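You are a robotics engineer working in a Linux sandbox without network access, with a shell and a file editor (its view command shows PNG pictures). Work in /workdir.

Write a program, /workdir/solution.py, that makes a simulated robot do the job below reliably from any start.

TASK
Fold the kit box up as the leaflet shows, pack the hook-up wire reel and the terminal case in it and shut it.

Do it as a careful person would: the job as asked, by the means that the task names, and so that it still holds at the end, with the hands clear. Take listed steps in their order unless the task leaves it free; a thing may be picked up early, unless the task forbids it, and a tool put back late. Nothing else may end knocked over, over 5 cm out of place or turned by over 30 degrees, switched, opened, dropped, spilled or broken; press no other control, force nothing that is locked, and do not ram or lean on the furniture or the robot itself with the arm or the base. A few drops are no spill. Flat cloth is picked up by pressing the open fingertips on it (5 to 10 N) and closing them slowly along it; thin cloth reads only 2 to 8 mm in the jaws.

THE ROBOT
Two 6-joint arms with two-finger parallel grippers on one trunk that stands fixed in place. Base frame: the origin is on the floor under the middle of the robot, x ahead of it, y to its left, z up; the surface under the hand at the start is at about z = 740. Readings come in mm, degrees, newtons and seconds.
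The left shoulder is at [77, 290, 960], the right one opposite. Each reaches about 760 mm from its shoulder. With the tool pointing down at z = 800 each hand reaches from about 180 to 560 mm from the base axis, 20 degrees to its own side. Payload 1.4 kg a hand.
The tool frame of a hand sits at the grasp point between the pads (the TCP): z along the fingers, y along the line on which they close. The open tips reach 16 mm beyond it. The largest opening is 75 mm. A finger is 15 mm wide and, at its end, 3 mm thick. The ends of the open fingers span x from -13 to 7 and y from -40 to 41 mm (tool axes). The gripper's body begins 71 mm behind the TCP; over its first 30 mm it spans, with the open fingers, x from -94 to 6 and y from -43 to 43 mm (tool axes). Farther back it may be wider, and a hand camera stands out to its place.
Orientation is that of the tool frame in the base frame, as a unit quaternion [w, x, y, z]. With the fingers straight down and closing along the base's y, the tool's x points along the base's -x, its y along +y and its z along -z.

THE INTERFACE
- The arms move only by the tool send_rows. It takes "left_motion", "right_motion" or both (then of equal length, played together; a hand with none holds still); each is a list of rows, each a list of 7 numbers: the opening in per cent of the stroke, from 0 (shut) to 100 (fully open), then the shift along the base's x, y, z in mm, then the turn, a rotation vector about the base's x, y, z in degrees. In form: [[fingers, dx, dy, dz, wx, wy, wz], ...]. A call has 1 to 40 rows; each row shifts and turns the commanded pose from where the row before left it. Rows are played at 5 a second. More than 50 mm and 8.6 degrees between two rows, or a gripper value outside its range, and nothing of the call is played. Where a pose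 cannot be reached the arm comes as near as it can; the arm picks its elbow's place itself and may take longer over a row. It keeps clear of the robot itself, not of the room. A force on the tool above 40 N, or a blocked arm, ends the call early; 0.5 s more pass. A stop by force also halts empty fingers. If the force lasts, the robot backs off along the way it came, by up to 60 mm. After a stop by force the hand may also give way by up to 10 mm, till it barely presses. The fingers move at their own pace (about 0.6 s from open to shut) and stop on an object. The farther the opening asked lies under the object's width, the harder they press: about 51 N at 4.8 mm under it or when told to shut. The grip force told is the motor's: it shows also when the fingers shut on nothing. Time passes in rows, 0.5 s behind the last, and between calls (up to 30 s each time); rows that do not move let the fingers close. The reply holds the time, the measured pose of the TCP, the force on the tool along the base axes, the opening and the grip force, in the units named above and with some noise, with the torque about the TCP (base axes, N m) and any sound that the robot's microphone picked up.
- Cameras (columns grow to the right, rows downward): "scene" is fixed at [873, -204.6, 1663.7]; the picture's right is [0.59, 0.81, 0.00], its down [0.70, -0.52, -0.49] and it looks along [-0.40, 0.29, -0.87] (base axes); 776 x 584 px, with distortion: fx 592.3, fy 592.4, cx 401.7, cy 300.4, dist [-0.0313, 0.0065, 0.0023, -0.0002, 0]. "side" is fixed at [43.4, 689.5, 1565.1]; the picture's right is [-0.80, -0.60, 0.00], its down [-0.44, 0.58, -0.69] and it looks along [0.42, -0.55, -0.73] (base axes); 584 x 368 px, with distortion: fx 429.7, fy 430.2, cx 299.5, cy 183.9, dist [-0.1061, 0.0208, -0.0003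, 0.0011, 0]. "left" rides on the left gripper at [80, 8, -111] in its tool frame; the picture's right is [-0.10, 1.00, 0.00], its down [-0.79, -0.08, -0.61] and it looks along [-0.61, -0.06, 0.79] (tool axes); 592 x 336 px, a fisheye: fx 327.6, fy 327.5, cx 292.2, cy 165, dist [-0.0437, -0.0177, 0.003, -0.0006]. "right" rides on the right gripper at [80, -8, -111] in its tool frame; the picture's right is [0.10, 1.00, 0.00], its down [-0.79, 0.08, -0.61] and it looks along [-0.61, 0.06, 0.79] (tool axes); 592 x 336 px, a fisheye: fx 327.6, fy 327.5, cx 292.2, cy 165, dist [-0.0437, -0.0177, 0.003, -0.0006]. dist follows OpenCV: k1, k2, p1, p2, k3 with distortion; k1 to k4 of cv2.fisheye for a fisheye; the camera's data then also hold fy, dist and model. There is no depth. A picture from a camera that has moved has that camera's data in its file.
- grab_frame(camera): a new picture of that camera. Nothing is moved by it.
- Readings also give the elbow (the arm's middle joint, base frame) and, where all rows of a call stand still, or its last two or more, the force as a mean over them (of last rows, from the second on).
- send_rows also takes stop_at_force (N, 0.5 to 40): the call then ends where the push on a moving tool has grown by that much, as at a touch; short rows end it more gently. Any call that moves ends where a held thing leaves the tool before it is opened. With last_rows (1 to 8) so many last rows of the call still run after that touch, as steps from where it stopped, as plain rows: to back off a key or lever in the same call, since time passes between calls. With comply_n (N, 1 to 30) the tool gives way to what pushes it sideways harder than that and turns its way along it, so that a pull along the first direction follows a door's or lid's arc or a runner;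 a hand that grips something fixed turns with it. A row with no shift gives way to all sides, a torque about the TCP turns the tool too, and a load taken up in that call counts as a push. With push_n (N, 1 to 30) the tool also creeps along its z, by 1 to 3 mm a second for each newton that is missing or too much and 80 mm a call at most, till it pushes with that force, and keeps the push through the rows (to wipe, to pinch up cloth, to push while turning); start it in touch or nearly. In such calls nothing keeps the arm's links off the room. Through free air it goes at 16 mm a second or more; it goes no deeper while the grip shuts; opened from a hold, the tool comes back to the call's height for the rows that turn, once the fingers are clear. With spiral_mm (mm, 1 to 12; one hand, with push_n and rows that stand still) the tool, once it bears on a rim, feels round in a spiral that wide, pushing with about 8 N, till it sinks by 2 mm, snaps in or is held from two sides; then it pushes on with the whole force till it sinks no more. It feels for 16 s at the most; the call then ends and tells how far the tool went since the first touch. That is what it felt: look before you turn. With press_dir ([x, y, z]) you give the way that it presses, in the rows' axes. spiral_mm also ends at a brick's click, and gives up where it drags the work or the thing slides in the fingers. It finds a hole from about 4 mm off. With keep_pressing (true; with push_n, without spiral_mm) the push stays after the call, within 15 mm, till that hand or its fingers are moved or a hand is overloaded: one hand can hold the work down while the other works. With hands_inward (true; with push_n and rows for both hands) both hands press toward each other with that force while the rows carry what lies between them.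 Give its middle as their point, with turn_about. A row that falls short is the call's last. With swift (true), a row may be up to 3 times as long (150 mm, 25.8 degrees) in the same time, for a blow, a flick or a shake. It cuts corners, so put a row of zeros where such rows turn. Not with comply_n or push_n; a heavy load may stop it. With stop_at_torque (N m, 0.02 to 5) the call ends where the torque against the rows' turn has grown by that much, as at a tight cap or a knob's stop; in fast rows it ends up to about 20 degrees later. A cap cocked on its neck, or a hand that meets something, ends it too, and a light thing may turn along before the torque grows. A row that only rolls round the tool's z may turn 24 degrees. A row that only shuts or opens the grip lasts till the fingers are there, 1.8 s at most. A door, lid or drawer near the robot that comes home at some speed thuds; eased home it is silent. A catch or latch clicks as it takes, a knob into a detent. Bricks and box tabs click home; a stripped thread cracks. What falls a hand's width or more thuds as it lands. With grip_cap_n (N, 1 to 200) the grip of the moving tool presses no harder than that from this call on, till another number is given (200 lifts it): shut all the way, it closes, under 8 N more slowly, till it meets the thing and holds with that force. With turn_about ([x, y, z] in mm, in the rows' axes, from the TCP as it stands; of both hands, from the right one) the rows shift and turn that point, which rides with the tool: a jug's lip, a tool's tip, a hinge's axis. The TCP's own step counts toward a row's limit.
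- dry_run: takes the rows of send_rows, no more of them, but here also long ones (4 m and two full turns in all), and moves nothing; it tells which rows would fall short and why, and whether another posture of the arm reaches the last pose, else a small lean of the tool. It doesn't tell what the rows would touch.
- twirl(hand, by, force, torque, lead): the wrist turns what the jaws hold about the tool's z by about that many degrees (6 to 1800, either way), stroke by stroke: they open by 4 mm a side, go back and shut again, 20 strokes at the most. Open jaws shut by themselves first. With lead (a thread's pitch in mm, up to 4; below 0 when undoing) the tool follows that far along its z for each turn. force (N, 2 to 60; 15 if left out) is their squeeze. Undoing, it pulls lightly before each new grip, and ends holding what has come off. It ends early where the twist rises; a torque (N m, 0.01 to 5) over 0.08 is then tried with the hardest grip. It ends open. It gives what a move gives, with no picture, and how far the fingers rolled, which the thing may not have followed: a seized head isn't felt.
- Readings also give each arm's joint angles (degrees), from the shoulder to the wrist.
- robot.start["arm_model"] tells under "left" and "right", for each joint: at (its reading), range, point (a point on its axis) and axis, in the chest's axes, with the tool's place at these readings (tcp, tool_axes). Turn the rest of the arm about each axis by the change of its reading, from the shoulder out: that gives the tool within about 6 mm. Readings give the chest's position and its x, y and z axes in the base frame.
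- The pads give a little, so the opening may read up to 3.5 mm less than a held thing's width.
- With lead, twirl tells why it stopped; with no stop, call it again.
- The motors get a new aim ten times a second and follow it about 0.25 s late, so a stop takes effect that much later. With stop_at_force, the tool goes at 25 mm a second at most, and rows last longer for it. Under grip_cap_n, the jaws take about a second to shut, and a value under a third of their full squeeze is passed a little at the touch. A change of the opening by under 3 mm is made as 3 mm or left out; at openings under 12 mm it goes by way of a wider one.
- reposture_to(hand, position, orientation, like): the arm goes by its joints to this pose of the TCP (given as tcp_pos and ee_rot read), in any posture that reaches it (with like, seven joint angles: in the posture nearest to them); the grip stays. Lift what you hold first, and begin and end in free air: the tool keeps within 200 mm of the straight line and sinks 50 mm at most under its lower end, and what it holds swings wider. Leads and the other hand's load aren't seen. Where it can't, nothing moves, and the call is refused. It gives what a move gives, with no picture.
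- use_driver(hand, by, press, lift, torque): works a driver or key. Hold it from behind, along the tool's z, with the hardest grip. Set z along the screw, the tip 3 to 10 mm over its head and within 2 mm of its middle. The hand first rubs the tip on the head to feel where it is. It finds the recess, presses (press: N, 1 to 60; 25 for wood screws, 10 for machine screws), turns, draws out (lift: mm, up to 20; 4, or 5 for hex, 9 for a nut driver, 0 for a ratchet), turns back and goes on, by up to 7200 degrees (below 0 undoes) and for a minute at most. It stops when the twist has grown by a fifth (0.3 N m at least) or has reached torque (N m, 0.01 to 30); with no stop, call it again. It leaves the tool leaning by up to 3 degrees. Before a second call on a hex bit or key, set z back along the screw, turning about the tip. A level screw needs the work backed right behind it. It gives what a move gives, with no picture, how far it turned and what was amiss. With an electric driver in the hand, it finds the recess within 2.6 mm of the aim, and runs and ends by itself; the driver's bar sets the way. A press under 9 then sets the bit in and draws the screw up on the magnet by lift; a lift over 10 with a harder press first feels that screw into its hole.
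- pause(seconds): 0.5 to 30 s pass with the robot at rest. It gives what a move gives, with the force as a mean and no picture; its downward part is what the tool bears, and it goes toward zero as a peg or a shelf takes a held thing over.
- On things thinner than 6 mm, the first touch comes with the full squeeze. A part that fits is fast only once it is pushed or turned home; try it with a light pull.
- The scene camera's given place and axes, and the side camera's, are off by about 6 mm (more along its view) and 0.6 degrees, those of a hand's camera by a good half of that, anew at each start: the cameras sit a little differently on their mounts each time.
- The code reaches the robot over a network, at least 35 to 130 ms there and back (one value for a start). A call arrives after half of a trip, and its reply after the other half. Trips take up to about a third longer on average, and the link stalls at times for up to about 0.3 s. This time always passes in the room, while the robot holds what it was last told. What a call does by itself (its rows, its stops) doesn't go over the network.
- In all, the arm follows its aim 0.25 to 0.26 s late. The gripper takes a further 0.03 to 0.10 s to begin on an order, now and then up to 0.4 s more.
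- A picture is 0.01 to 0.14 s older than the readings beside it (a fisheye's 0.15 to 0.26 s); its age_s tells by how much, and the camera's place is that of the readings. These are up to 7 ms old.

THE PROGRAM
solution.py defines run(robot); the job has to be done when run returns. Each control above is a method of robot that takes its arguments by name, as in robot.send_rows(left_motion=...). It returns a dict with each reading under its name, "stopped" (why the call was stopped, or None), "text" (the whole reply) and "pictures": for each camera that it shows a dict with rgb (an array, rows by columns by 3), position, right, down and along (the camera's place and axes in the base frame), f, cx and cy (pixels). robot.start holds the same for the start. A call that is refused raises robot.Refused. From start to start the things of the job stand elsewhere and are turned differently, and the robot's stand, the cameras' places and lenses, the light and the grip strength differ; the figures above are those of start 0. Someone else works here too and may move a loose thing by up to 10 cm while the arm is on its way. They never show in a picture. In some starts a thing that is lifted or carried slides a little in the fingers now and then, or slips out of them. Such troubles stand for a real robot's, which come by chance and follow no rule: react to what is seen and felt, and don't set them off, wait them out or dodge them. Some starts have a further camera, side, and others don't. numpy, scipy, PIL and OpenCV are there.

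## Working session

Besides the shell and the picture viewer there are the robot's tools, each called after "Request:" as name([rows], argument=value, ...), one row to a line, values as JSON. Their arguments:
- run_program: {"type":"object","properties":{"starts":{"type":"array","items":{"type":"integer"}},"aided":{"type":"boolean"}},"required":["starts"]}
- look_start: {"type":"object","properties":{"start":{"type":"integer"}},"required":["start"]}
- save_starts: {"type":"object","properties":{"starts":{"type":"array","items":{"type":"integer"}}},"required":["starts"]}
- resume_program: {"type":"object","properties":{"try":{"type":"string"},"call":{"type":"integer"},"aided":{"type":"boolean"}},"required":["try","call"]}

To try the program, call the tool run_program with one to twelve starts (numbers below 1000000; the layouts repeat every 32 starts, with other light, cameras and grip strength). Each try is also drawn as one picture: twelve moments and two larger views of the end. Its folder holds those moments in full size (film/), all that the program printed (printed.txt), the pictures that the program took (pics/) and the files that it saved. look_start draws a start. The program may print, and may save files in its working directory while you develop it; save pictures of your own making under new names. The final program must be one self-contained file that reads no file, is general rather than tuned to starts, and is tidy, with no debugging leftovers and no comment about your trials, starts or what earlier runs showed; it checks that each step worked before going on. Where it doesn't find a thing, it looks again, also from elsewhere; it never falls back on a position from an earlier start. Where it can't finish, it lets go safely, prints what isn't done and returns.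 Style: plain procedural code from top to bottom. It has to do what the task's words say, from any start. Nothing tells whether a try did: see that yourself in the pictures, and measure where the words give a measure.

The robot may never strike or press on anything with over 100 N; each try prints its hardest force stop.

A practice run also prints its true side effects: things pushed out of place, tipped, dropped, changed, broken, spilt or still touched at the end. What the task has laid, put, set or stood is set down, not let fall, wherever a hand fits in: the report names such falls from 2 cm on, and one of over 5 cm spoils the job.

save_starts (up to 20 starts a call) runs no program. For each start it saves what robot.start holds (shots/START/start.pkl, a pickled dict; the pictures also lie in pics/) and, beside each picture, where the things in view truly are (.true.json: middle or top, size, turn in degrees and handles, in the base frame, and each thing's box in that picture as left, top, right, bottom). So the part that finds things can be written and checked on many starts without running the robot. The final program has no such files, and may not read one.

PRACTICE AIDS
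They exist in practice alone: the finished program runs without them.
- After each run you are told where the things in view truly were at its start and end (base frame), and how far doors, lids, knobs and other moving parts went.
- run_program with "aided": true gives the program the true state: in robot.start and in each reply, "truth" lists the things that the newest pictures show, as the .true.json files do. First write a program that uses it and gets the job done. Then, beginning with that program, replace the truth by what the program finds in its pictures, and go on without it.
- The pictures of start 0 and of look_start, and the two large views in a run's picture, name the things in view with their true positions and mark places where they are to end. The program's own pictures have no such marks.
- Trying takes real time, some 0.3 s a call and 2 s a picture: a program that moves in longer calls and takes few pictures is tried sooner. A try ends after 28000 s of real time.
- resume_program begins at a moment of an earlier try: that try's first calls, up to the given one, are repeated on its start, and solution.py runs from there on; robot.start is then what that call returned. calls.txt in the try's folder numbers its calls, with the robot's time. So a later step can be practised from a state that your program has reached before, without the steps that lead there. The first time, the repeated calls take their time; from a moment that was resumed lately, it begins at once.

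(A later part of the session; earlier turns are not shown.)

```bash
cd /workdir && cp task.py old/task_065.py && cp core.py old/core_065.py && cat core.py
```

```text
import re
from types import SimpleNamespace

import cv2
import numpy as np
from scipy.spatial.transform import Rotation

S = SimpleNamespace()
LEFT, RIGHT = 1, -1
NAME = {LEFT: "left", RIGHT: "right"}
TABLE = 740.0
RAD = np.pi / 180


class Setback(Exception):
    """A step has gone wrong; it may be tried again."""


class GiveUp(Exception):
    """The job can't be finished."""


# ---------------------------------------------------------------- geometry

def vec(*a):
    return np.array(a, float)


def unit(a):
    return np.asarray(a, float) / np.linalg.norm(a)


def turn(degrees):
    return Rotation.from_rotvec(np.asarray(degrees, float) * RAD).as_matrix()


def turn_of(R):
    return Rotation.from_matrix(R).as_rotvec() / RAD


def rx(a):
    return turn([a, 0, 0])


def ry(a):
    return turn([0, a, 0])


def rz(a):
    return turn([0, 0, a])


def cos(a):
    return np.cos(a * RAD)


def sin(a):
    return np.sin(a * RAD)


DOWN = np.diag([-1.0, 1.0, -1.0])
TIP = vec(0, 0, 16)
APEX = vec(5.3, 39.4, 16)

# ---------------------------------------------------------------- the blank


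def mirrored(outline):
    return [(u, -v) for u, v in outline[::-1]]


def whole(half):
    return half + mirrored(half)


SIDE = [(63.3, 81.5), (63.3, 129.4), (-63.3, 129.4), (-63.3, 81.5)]
FRONT_EAR = [(-63.3, 127.4), (-103, 127.4), (-122.3, 117.4), (-122.3, 84.2), (-63.3, 84.2)]
BACK_EAR = [(63.3, 84.2), (118.8, 84.2), (118.8, 117), (99, 127.4), (63.3, 127.4)]
WING = [(231, 77), (216.3, 116.9), (166, 116.9), (143, 105.2), (127.6, 92.7), (120.2, 77)]
INNER = [(-121.5, 78), (-166, 75.4), (-166, 62), (-169, 61), (-169, 29), (-166, 28)]
SLOT = [(-62.2, 26.2), (-62.2, 62.8), (-57.6, 62.8), (-57.6, 26.2)]
# panel: parent, point on the crease, axis of the crease, outline, numbers of the edges that show
PANELS = {
    "base": (None, (0, 0), (1, 0), whole([(66.6, 81.5), (-66.6, 81.5)]), []),
    "left side": ("base", (0, 81.5), (1, 0), SIDE, [1]),
    "right side": ("base", (0, -81.5), (-1, 0), mirrored(SIDE), [1]),
    "left front ear": ("left side", (-63.3, 0), (0, 1), FRONT_EAR, [0, 1, 2, 3]),
    "right front ear": ("right side", (-63.3, 0), (0, 1), mirrored(FRONT_EAR), [0, 1, 2, 3]),
    "left back ear": ("left side", (63.3, 0), (0, -1), BACK_EAR, [0, 1, 2, 3]),
    "right back ear": ("right side", (63.3, 0), (0, -1), mirrored(BACK_EAR), [0, 1, 2, 3]),
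    "front wall": ("base", (-66.6, 0), (0, 1), whole([(-66.6, 82), (-114.6, 82)]), [0, 2]),
    "wall top": ("front wall", (-114.6, 0), (0, 1), whole([(-114.6, 78), (-121.5, 78)]), [0, 2]),
    "inner wall": ("wall top", (-121.5, 0), (0, 1), whole(INNER), [0, 1, 3, 5, 7, 9, 10]),
    "back wall": ("base", (66.6, 0), (0, -1), whole([(114.5, 81), (66.6, 81)]), [0, 2]),
    "lid": ("back wall", (114.5, 0), (0, -1), whole([(237.6, 77), (114.5, 77)]), [0, 1, 2, 3]),
    "left lid wing": ("lid", (0, 77), (1, 0), WING, [0, 1, 2, 3, 4]),
    "right lid wing": ("lid", (0, -77), (-1, 0), mirrored(WING), [0, 1, 2, 3, 4]),
    "lid flap": ("lid", (237.6, 0), (0, -1), whole([(277.5, 61), (237.6, 72)]), [0, 2, 3]),
}
PARTS = list(PANELS)


def edge_samples():
    """Points along the edges that show: panel, u, v and the edge's direction."""
    rows = []
    for k, (_, _, _, outline, cut) in enumerate(PANELS.values()):
        edges = [(outline[i], outline[(i + 1) % len(outline)]) for i in cut]
        if k == 0:
            edges = [(s[i], s[(i + 1) % 4]) for s in (SLOT, mirrored(SLOT)) for i in range(4)]
        for a, b in edges:
            a, d = vec(*a), vec(*b) - a
            length = np.linalg.norm(d)
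            n = max(1, int((length - 2) / 4))
            rows += [[k, *(a + unit(d) * (1 + (length - 2) * (i + 0.5) / n)), *unit(d)] for i in range(n)]
    return np.array(rows)


def half_planes(outline):
    p = cv2.convexHull(np.float32(outline))[:, 0]
    d = np.roll(p, -1, 0) - p
    n = np.c_[d[:, 1], -d[:, 0]] / np.linalg.norm(d, axis=1)[:, None]
    return np.c_[n, (n * p).sum(1)]


def creases_above(part):
    return [] if part == "base" else [part] + creases_above(PANELS[part][0])


SAMPLES = edge_samples()
OWNER = SAMPLES[:, 0].astype(int)
HULLS = [half_planes(p[3]) for p in PANELS.values()]
CARRIES = np.array([[a in creases_above(b) for a in PARTS] for b in PARTS])
WINGS = [PARTS.index(side + " lid wing") for side in NAME.values()]
CREASE_AT = np.array([[*p[1], 0.0] for p in PANELS.values()])
CREASE_AXIS = np.array([[*p[2], 0.0] for p in PANELS.values()])


def panel_frames(angles):
    """Rotation and origin of every panel in the box's frame."""
    folds = turn(CREASE_AXIS * angles[:, None])
    Rs, ts = [np.eye(3)], [vec(0, 0, 1.5)]
    for k in range(1, len(PARTS)):
        up = PARTS.index(PANELS[PARTS[k]][0])
        ts.append(ts[up] + Rs[up] @ (CREASE_AT[k] - folds[k] @ CREASE_AT[k]))
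        Rs.append(Rs[up] @ folds[k])
    return np.array(Rs), np.array(ts)


# ---------------------------------------------------------------- what is believed
# One Kalman state: for each arm its joint offsets, its stand's shift and its camera's
# mount; then the box's place and turn; then the angle of every crease.

ARM = {LEFT: 0, RIGHT: 15}
BOX = slice(30, 33)
FOLD = slice(33, 33 + len(PARTS))
ARM_SPREAD = [0.7, 0.7, 0.7, 3, 3, 3, 8, 8, 8, 2.5, 2.5, 2.5, 0.35, 0.35, 0.35]


def fold(part):
    return S.x[FOLD][PARTS.index(part)]


def believe(index, value, spread):
    S.x[index] = value
    S.P[index, :] = S.P[:, index] = 0
    S.P[index, index] = spread ** 2


def expect(part, angle, spread):
    believe(FOLD.start + PARTS.index(part), angle, spread)


def doubt_box(mm, degrees):
    S.P[BOX, BOX] += np.diag([mm, mm, degrees]) ** 2


def box_frame(x=None):
    cx, cy, yaw = (S.x if x is None else x)[BOX]
    return vec(cx, cy, TABLE), rz(yaw)


# ---------------------------------------------------------------- the arms

JOINTS = [0, 1, 3, 4, 5, 6]
STIFFNESS = vec(70, 70, 70, 10, 11, 10) * RAD
FLEX = vec(0.15, 0.05, 0.02, 0.75, 0, 0)
FRICTION = vec(0.25, 0.85, 0.5, 0.42, 0.41, 0.45)
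BACKLASH = vec(0.17, 0, 0, 0, 0, 0)


def joint_frames(h, q):
    """TCP, tool axes, and each joint's point and axis, for joint angles in degrees."""
    arm = S.arm[h]
    R, t, points, axes = np.eye(3), np.zeros(3), [], []
    for point, axis, Q in zip(arm.points, arm.axes, turn(arm.axes * (q - arm.at)[:, None])):
        points.append(R @ point + t)
        axes.append(R @ axis)
        t, R = t + R @ (point - Q @ point), R @ Q
    return R @ arm.tcp + t, R @ arm.tool, np.array(points), np.array(axes)


def forward(h, q):
    """Pose of the point between the fingertips, and its Jacobian (mm and degrees by degrees)."""
    p, R, points, axes = joint_frames(h, q)
    p = p + R @ TIP
    return p, R, np.vstack([np.cross(axes, p - points).T * RAD, axes.T])


def inverse(h, p, R, q):
    """Joint angles near q for a pose of the fingertips, and how far they miss it."""
    scale = vec(1, 1, 1, 5, 5, 5)
    for _ in range(30):
        p0, R0, J = forward(h, q)
        miss = np.r_[p - p0, turn_of(R @ R0.T)] * scale
        if np.abs(miss).max() < 0.005:
            break
        J = J * scale[:, None]
        step = np.linalg.solve(J.T @ J + 0.002 * np.eye(6), J.T @ miss)
        q = q + step * min(1, 20 / np.abs(step).max())
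    return q, np.linalg.norm(miss)


def read_pose(h):
    w, x, y, z = S.reply[NAME[h] + "_ee_rot"]
    R = Rotation.from_quat([x, y, z, w]).as_matrix()
    return vec(*S.reply[NAME[h] + "_tcp_pos"]) + R @ TIP, R


def read_joints(h):
    return inverse(h, *read_pose(h), vec(*S.reply[NAME[h] + "_joint angles"])[JOINTS])[0]


def true_pose(h, q, x=None):
    """Where the fingertips really are when the motors read q."""
    x = (S.x if x is None else x)[ARM[h]:]
    p, R, _ = forward(h, q + x[:6] - S.arm[h].slack)
    return p + x[6:9], R


def width_of(h):
    return S.reply[NAME[h] + "_gripper_width"]


def take_readings(h):
    """Makes the measured pose the wanted one, as the robot does after a stop."""
    arm = S.arm[h]
    arm.q, arm.sent = read_joints(h), read_pose(h)
    arm.wrench, arm.slack = np.zeros(6), np.zeros(6)


def set_up(robot):
    S.robot, S.reply, S.arm, S.tint = robot, robot.start, {}, {}
    S.clicks, S.aloft, S.unsure, S.item = 0, 0, None, {}
    S.x = np.zeros(FOLD.stop)
    S.P = np.diag(np.r_[ARM_SPREAD, ARM_SPREAD, 10, 10, 3, np.full(len(PARTS), 0.01)] ** 2)
    chest = vec(*robot.start["chest position"])
    for h, name in NAME.items():
        model = robot.start["arm_model"][name]
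        axes = np.array(model["axis"])[JOINTS]
        S.arm[h] = SimpleNamespace(
            at=vec(*model["at"])[JOINTS], range=np.array(model["range"])[JOINTS],
            points=np.array(model["point"])[JOINTS] + chest, axes=axes / np.linalg.norm(axes, axis=1)[:, None],
            tcp=vec(*model["tcp"]) + chest, tool=Rotation.from_matrix(np.array(model["tool_axes"]).T).as_matrix(),
            width=min(75.0, width_of(h)), heading=np.zeros(6), looked_from=np.zeros(6), adrift=False)
        take_readings(h)


def way(point, R, width, force=(0, 0, 0), finger=0, torque=(0, 0, 0), side=LEFT, frame=None):
    """A waypoint, given in the box's frame and mirrored for side=RIGHT.

    point is the middle between the fingertips, or the tip of finger +1 or -1; force acts there."""
    origin, B = frame or box_frame()
    M = np.diag([1.0, side, 1.0])
    lever = R @ vec(0, finger * width / 2, 0)
    torque = np.cross(lever / 1000, force) + torque
    return (origin + B @ M @ (point - lever), B @ M @ R @ M, width,
            np.r_[B @ M @ force, side * B @ M @ torque])


ROOM = (np.zeros(3), np.eye(3))


def here(h):
    arm = S.arm[h]
    return (*true_pose(h, arm.q), arm.width, arm.wrench)


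def rows_to(h, p, R, width, wrench):
    """Rows that aim the soft joints past a pose by their friction and by the load they are to bear."""
    arm, x = S.arm[h], S.x[ARM[h]:]
    before = arm.q + x[:6] - arm.slack
    q, miss = inverse(h, p - x[6:9], R, before)
    if miss > 2 or np.any(q - x[:6] < arm.range[:, 0] - 3) or np.any(q - x[:6] > arm.range[:, 1] + 3):
        raise Setback(f"the {NAME[h]} hand can't reach {p.round()}")
    J = forward(h, q)[2]
    torque = J[:3].T @ wrench[:3] / RAD / 1000 + J[3:].T @ wrench[3:]
    arm.heading = np.clip(arm.heading + (q - before) / 0.1, -1, 1)
    arm.slack = FLEX * torque + BACKLASH * np.tanh((torque + 0.3 * arm.heading) / 0.1)
    arm.q, arm.width, arm.wrench = q - x[:6] + arm.slack, width, wrench
    p, R, _ = forward(h, arm.q + FRICTION * arm.heading + torque / STIFFNESS)
    shift = p - R @ TIP - (arm.sent[0] - arm.sent[1] @ TIP)
    row = np.r_[width / 0.75, shift, turn_of(R @ arm.sent[1].T)]
    arm.sent = p, R
    return row


def plan_rows(paths, speed, spin, ramp):
    """The rows of each hand, and for each row the number of the waypoint it heads for."""
    rows, legs_of = {h: [] for h in paths}, []
    for leg, goals in enumerate(zip(*paths.values())):
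        legs = {h: (here(h), goal) for h, goal in zip(paths, goals)}
        n = max(int(np.ceil(max(np.linalg.norm(b[0] - a[0]) / speed, np.linalg.norm(turn_of(b[1] @ a[1].T)) / spin,
                                np.linalg.norm(b[3][:3] - a[3][:3]) / ramp, 1e-3))) for a, b in legs.values())
        for t in np.arange(1, n + 1) / n:
            step = {h: rows_to(h, a[0] + (b[0] - a[0]) * t, turn(turn_of(b[1] @ a[1].T) * t) @ a[1],
                               a[2] + (b[2] - a[2]) * t, a[3] + (b[3] - a[3]) * t) for h, (a, b) in legs.items()}
            parts = 1 + int(max(max(np.linalg.norm(r[1:4]) / 48, np.linalg.norm(r[4:]) / 8.3) for r in step.values()))
            legs_of += [leg] * parts
            for h, r in step.items():
                rows[h] += [[float(np.clip(r[0], 0, 100)), *(r[1:] / parts).tolist()]] * parts
    return rows, legs_of


def move(paths, speed=25, spin=6, ramp=4, rest=0, carrying=False, **options):
    """Moves one hand or both along waypoints; speed, spin and ramp are mm, degrees and N a row."""
    before = {h: dict(vars(S.arm[h])) for h in paths}
    try:
        rows, legs_of = plan_rows(paths, speed, spin, ramp)
    except Setback:
        for h in paths:
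            vars(S.arm[h]).update(before[h])
        raise
    for h in paths:
        rows[h] += [rows[h][-1][:1] + [0.0] * 6] * rest
    for first in range(0, len(legs_of) + rest, 40):
        S.reply = S.robot.send_rows(**{NAME[h] + "_motion": r[first:first + 40] for h, r in rows.items()}, **options)
        S.clicks += "".join(re.findall("heard:.*", S.reply["text"])).count("click")
        trouble = S.reply["stopped"] or ("a pose is out of reach" if "out of reach" in S.reply["text"] else None)
        if trouble:
            for h in paths:
                take_readings(h)
                S.arm[h].adrift, S.arm[h].width = True, rows[h][first][0] * 0.75
            row = re.search(r"stopped in row (\d+)", S.reply["text"])
            if carrying or "left the tool" not in trouble or not row:
                raise Setback(trouble)
            leg = legs_of[min(first + int(row[1]), len(legs_of)) - 1]
            return move({h: path[leg:] for h, path in paths.items()}, speed, spin, ramp, rest, **options)


def resync(h):
    """After a stop, in free air, makes the robot's commanded pose agree with ours again."""
    if S.arm[h].adrift:
        p, R = S.arm[h].sent
        try:
            S.reply = S.robot.reposture_to(hand=NAME[h], position=(p - R @ TIP).tolist(), like=S.reply[NAME[h] + "_joint angles"],
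                                           orientation=np.roll(Rotation.from_matrix(R).as_quat(), 1).tolist())
            S.arm[h].adrift = False
        except S.robot.Refused:
            pass


def lag(h):
    """How far the fingertips are from where they are wanted, in the box's frame."""
    return box_frame()[1].T @ (true_pose(h, read_joints(h))[0] - here(h)[0])


# ---------------------------------------------------------------- seeing

def lens(cam, X):
    x, y, z = X[..., 0], X[..., 1], X[..., 2]
    k = cam["dist"]
    if cam["model"] == "fisheye":
        r = np.hypot(x, y) + 1e-9
        th = np.minimum(np.arctan2(r, z), 1.4)
        d = th * np.polyval([k[3], k[2], k[1], k[0], 1], th * th) / r
        a, b = x * d, y * d
    else:
        x, y = x / z, y / z
        r2 = x * x + y * y
        s = np.polyval([k[4], k[1], k[0], 1], r2)
        a = x * s + 2 * k[2] * x * y + k[3] * (r2 + 2 * x * x)
        b = y * s + k[2] * (r2 + 2 * y * y) + 2 * k[3] * x * y
    return np.stack([cam["f"] * a + cam["cx"], cam["fy"] * b + cam["cy"]], -1)


def picture(source):
    """A new picture of a hand's camera or of a fixed one, white-balanced on the blue table."""
    name = NAME.get(source, source)
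    cam = dict(S.robot.grab_frame(camera=name)["pictures"][name], hand=source if source in NAME else None)
    cam["eye"] = vec(*cam["position"])
    cam["axes"] = Rotation.from_matrix(np.array([cam["right"], cam["down"], cam["along"]]).T).as_matrix()
    cam["soft"] = cv2.GaussianBlur(cam["rgb"].astype(np.float32), (0, 0), 0.7)
    if cam["hand"]:
        p, R = read_pose(source)
        cam.update(q=read_joints(source), mount=(R.T @ (cam["eye"] - p), R.T @ cam["axes"]), width=width_of(source))
    if name not in S.tint:
        colours = seen_at(cam, cam["soft"], grid((260, 700, 10), (-400, 400, 10), (TABLE, TABLE, 1))[None])[0]
        colours = colours[(colours.max(1) > 70) & (colours.max(1) < 250)]
        warm = colours[:, 0] / colours[:, 2]
        table = np.median(colours[warm <= np.percentile(warm, 35)], 0)
        S.tint[name] = np.float32(vec(0.8, 1, 1.11) * table[1] / table)
    cam["soft"] *= S.tint[name]
    cam.update(colour_maps(cam["soft"]))
    return cam


def colour_maps(rgb):
    """Where a picture shows the table, the card, something white and something red."""
    red, green, blue = np.moveaxis(rgb, -1, 0)
    warm = (red - blue) / (red + blue + 10)
    table = (warm < -0.08) & (green > 1.12 * red) & (green > 40)
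    level = np.median(green[table]) if table.any() else 130
    maps = dict(table=table, card=(warm > 0.13) & (warm < 0.5) & (green > blue) & (green > 0.66 * red) & (red > 45),
                white=(warm > -0.08) & (warm < 0.13) & (green > 0.75 * level), red=(red > 1.55 * green) & (red > 60))
    return {name: cv2.GaussianBlur(np.float32(m), (0, 0), 1) for name, m in maps.items()}


def grid(*ranges):
    return np.stack(np.meshgrid(*[np.arange(a, b + step / 2, step) for a, b, step in ranges]), -1).reshape(-1, len(ranges))


def seen_at(cam, image, points):
    """What an image holds at rows of points in the room; zero out of view."""
    eye, axes = camera_in_room(cam, S.x)
    rays = (points - eye) @ axes
    px = np.float32(lens(cam, rays))
    px[rays[..., 2] < 0.45 * np.linalg.norm(rays, axis=-1)] = -9
    return cv2.remap(image, px, None, cv2.INTER_LINEAR)


def placed(points, poses):
    """Points of a thing on the table, for each of its poses (x, y, turn)."""
    c, s, (u, v, z) = cos(poses[:, 2:]), sin(poses[:, 2:]), points.T
    return np.dstack([poses[:, :1] + c * u - s * v, poses[:, 1:2] + s * u + c * v, TABLE + z + 0 * c])


def search(cam, marks, middle, span, step):
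    """The pose in which a thing's marks (points, colour, weight) best suit a picture, and its score."""
    span, step = vec(*span), vec(*step)
    for _ in range(3):
        poses = middle + grid(*zip(-span, span, step))
        score = np.concatenate([sum(weight * seen_at(cam, cam[colour], placed(points, some)).mean(1) for points, colour, weight in marks)
                                for some in np.array_split(poses, len(poses) // 5000 + 1)])
        middle, span, step = poses[score.argmax()], step * (span > 0), step / 3
    return middle, score.max()


def mount_of(cam, x):
    x = x[ARM[cam["hand"]]:]
    return cam["mount"][0] + x[9:12], turn(x[12:15]) @ cam["mount"][1]


def camera_in_room(cam, x):
    if not cam["hand"]:
        return cam["eye"], cam["axes"]
    p, R = true_pose(cam["hand"], cam["q"], x)
    eye, axes = mount_of(cam, x)
    return p + R @ eye, R @ axes


def camera_in_box(cam, x):
    (origin, B), (eye, axes) = box_frame(x), camera_in_room(cam, x)
    return B.T @ (eye - origin), B.T @ axes


def find_fingertips(cam):
    """Fixes a hand camera's mount by the two open fingertips, seen against the card."""
    def predict(x):
        eye, axes = mount_of(cam, x)
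        return lens(cam, (np.array([APEX * [1, -1, 1], APEX]) - TIP - eye) @ axes).ravel()

    seen = []
    for px in predict(S.x).reshape(2, 2):
        x0, y0 = np.int32(px) - [35, 28]
        light = cv2.resize(cam["soft"][y0:y0 + 70, x0:x0 + 70].max(2), None, fx=4, fy=4)
        dark, bright = np.percentile(light[180:], 8), np.median(light[:100])
        _, labels, stats, _ = cv2.connectedComponentsWithStats(np.uint8(light < (dark + bright) / 2))
        if bright < 1.7 * dark or len(stats) < 2:
            return False
        ys, xs = np.nonzero(labels == 1 + np.argmax(stats[1:, 4]))
        top = ys < ys.min() + 12
        seen += [x0 + xs[top].mean() / 4 - 0.375, y0 + ys[top].mean() / 4 - 0.375]
    miss = seen - predict(S.x)
    H = np.array([predict(S.x + 0.1 * e) - predict(S.x) for e in np.eye(len(S.x))]).T / 0.1
    spread = H @ S.P @ H.T + 0.8 ** 2 * np.eye(4)
    if miss @ np.linalg.solve(spread, miss) > 25:
        return False
    gain = S.P @ H.T @ np.linalg.inv(spread)
    S.x, S.P = S.x + gain @ miss, S.P - gain @ H @ S.P
    return True


def covered(Rs, ts, eye, P, own):
    """Which points have another panel in front of them, and which have one behind them."""
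    front, behind = np.zeros(len(P), bool), np.zeros(len(P), bool)
    for k, hull in enumerate(HULLS):
        e = Rs[k].T @ (eye - ts[k])
        D = (P - ts[k]) @ Rs[k] - e
        t = (np.sign(e[2]) * 1.5 - e[2]) / np.where(abs(D[:, 2]) < 1e-6, 1e-6, D[:, 2])
        hit = (((e[:2] + D[:, :2] * t[:, None]) @ hull[:, :2].T - hull[:, 2]).max(1) < 0.5) & (own != k) & (t > 0)
        front |= hit & (t < 0.99)
        behind |= hit & (t > 1.01)
    return front, behind


def edges_in_view(cam, eye, axes, angles):
    """The edge samples that a camera should show, with their pixels and outward normals."""
    Rs, ts = panel_frames(angles)
    R = Rs[OWNER]
    face = np.sign(((eye - ts[OWNER]) * R[:, :, 2]).sum(1))
    local = np.c_[SAMPLES[:, 1:3], 1.5 * face]
    P = np.einsum("nij,nj->ni", R, local) + ts[OWNER]
    along = np.einsum("nij,nj->ni", R[:, :, :2], SAMPLES[:, 3:5])
    px = lens(cam, (P - eye) @ axes)
    d = lens(cam, (P + along - eye) @ axes) - px
    out = lens(cam, (P + np.cross(along, R[:, :, 2]) - eye) @ axes) - px
    normal = np.c_[d[:, 1], -d[:, 0]] / (np.linalg.norm(d, axis=1)[:, None] + 1e-9)
    normal *= np.sign((normal * out).sum(1))[:, None]
    sight = (eye - P) / np.linalg.norm(eye - P, axis=1)[:, None]
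    front, behind = covered(Rs, ts, eye, P, OWNER)
    ok = ~front & np.all((px > 3) & (px < vec(*cam["rgb"].shape[1::-1]) - 4), axis=1)
    ok &= (abs((sight * R[:, :, 2]).sum(1)) > 0.15) & (((P - eye) @ axes)[:, 2] > 20)
    ok &= (OWNER != PARTS.index("lid")) | (angles[PARTS.index("lid flap")] > 45) & (face < 0)
    ok &= ~(behind & np.isin(OWNER, WINGS))
    return SimpleNamespace(owner=OWNER[ok], local=local[ok], px=px[ok], normal=normal[ok], on_card=behind[ok])


def seek_edges(cam, view, reach):
    """Searches along each normal for the card's edge; gives where it is and whether it was found."""
    steps = np.arange(-reach - 5, reach + 6)
    X = np.float32(view.px[:, None] + view.normal[:, None] * steps[None, :, None])
    across = np.float32(view.normal[:, ::-1] * [1, -1])[:, None]
    red, green, blue = np.moveaxis(sum(
        cv2.remap(cam["soft"], X + across * j, None, cv2.INTER_LINEAR, borderMode=cv2.BORDER_REPLICATE)
        for j in (-1, 0, 1)) / 3, 2, 0)
    warm = (red - blue) / (red + blue + 10)
    card = (warm > 0.11) & (warm < 0.5) & (green > blue) & (green > 0.66 * red) & (red > 30)
    finger = (warm < 0.11) & (warm > -0.07) & (red + green + blue < 200)
    tone = red - 0.4 * blue

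    def at(A, j):
        return A[:, 5 + j:len(steps) - 5 + j]

    drop = (at(tone, -1) - at(tone, 1)) / (at(tone, -3) + 15)
    drop = np.where(view.on_card[:, None], np.maximum(drop, -0.7 * drop), drop)
    shaded = (at(green, -3) < 0.7 * at(green, 3)) & ~at(card, 3)
    drop = np.where(shaded, (at(green, 1) - at(green, -1)) / at(green + 15, 3), drop)
    drop = drop * (at(card, -3) & ~(at(finger, 3) & at(finger, 5)))
    best = np.argmax(drop * np.exp(-0.5 * (steps[5:-5] / (0.9 * reach)) ** 2), 1)
    i, j = np.arange(len(best)), np.clip(best, 1, 2 * reach - 1)
    a, b, c = drop[i, j - 1], drop[i, j], drop[i, j + 1]
    offset = j - reach + np.clip(0.5 * (a - c) / np.minimum(a - 2 * b + c, -1e-6), -1, 1)
    return view.px + view.normal * offset[:, None], (b > 0.12) & (best == j)


def fit_box(cam, reaches, wobble, pose):
    """Fits the box's edges in a picture, starting from a pose. Gives the new state, its covariance and the edges that match."""
    n = len(S.x)
    prior = np.zeros((n + 6, n + 6))
    prior[:n, :n] = S.P
    prior[n:, n:] = np.diag(np.repeat([0.4, 0.08] if cam["hand"] else [6, 0.6], 3) * wobble) ** 2
    weight0, x0 = np.linalg.inv(prior), np.r_[S.x, np.zeros(6)]

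    def camera(x):
        eye, axes = camera_in_box(cam, x)
        return eye + x[n:n + 3], turn(x[n + 3:]) @ axes

    x, moves = x0.copy(), np.zeros((6, n + 6))
    x[BOX] = pose
    eye, axes = camera(x)
    for i in [*range(FOLD.start), *range(n, n + 6)]:
        e, a = camera(x + 0.01 * np.eye(n + 6)[i])
        moves[:, i] = np.r_[e - eye, turn_of(a @ axes.T)] / 0.01
    for reach in reaches:
        view = edges_in_view(cam, *camera(x), x[FOLD])
        if len(view.px) < 10:
            return S.x, S.P, view.owner[:0], view.owner
        seen, found = seek_edges(cam, view, reach)
        for _ in range(4):
            (eye, axes), (Rs, ts) = camera(x), panel_frames(x[FOLD])
            P = np.einsum("nij,nj->ni", Rs[view.owner], view.local) + ts[view.owner]
            px = lens(cam, (P - eye) @ axes)
            miss = ((seen - px) * view.normal).sum(1)
            G = np.stack([((lens(cam, (P + 0.1 * e - eye) @ axes) - px) * view.normal).sum(1) for e in np.eye(3)], 1) / 0.1
            H = -np.c_[G, np.cross(P - eye, G) * RAD] @ moves
            pivots, hinges = np.einsum("kij,kj->ki", Rs, CREASE_AT) + ts, np.einsum("kij,kj->ki", Rs, CREASE_AXIS)
            H[:, FOLD] = (np.cross(P[:, None] - pivots, G[:, None]) * hinges).sum(2) * CARRIES[view.owner] * RAD
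            w = found / (1 + (miss / (reach / 4)) ** 2) / (0.4 * reach) ** 2
            weight = weight0 + H.T @ (H * w[:, None])
            x = x + np.linalg.solve(weight, H.T @ (w * miss) + weight0 @ (x0 - x))
    cam["fitted"] = camera(x)
    return x[:n], np.linalg.inv(weight)[:n, :n], view.owner[found & (abs(miss) < 1.5)], view.owner


NEAR, WIDE = (12, 8, 5, 3, 3), (30, 20, 12, 8, 5, 3, 3)
SPAN = (112, 112, 30)
FACES = np.array([[k, *p, 0] for k, hull in enumerate(HULLS) for p in grid((-160, 272, 18), (-117, 117, 18))
                  if (hull[:, :2] @ p - hull[:, 2]).max() < -2])


def box_marks():
    (Rs, ts), owner = panel_frames(S.x[FOLD]), FACES[:, 0].astype(int)
    points = np.einsum("nij,nj->ni", Rs[owner], FACES[:, 1:]) + ts[owner]
    return [(points, "card", 1), (points, "table", -1)]


def share_off_box(cam):
    """How much of the believed box lies over bare table in a picture."""
    points = placed(box_marks()[0][0], S.x[None, BOX])
    card, table = (seen_at(cam, cam[colour], points).sum() for colour in ("card", "table"))
    return table / (card + table + 1)


def reconsider(cam, names, shapes):
    """Tries some creases at several sets of angles, and keeps the shape and place that best suit a picture."""
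    fits, middle = [], S.x[BOX].copy()
    for shape in shapes:
        for name, angle in zip(names, np.atleast_1d(shape)):
            expect(name, angle, 10)
        for pose in (middle, search(cam, box_marks(), middle, SPAN, (14, 14, 6))[0]):
            S.x[BOX] = pose
            x, _, matched, expected = fit_box(cam, WIDE, 1, pose)
            fits.append((len(matched) - 0.2 * len(expected), x))
    best = max(fits, key=lambda fit: fit[0])[1]
    S.x[BOX] = best[BOX]
    for name in names:
        expect(name, best[FOLD][PARTS.index(name)], 5)


def look(h, reaches=NEAR, unsure=None, least=0.12):
    """Takes a picture with a hand's camera and corrects the state by it; seeks the box if it isn't where believed."""
    cam, arm, first = picture(h), S.arm[h], ARM[h]
    drift = np.minimum(abs(cam["q"] - arm.looked_from), 40) * vec(0.001, 0.001, 0.001, 0.004, 0.004, 0.004)
    S.P[first:first + 6, first:first + 6] += np.diag(drift ** 2)
    arm.looked_from, wobble = cam["q"], 1 + np.linalg.norm(arm.wrench[:3]) / 4
    if unsure:
        reconsider(cam, *unsure)
    fit = fit_box(cam, reaches, wobble, S.x[BOX])
    if share_off_box(cam) > 0.08 or len(fit[2]) < 0.22 * len(fit[3]):
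        pose, sure = search(cam, box_marks(), S.x[BOX], SPAN, (14, 14, 6))[0], S.P.copy()
        doubt_box(np.linalg.norm((pose - S.x[BOX])[:2]), abs(pose[2] - S.x[BOX][2]))
        fit = max(fit, *(fit_box(cam, WIDE, wobble, start) for start in (pose, S.x[BOX])), key=lambda found: len(found[2]))
        S.P = sure
    if len(fit[2]) < least * len(fit[3]) + 5:
        raise Setback("the box doesn't look as it should")
    S.x, S.P, cam["matched"], cam["expected"] = fit
    return cam
```

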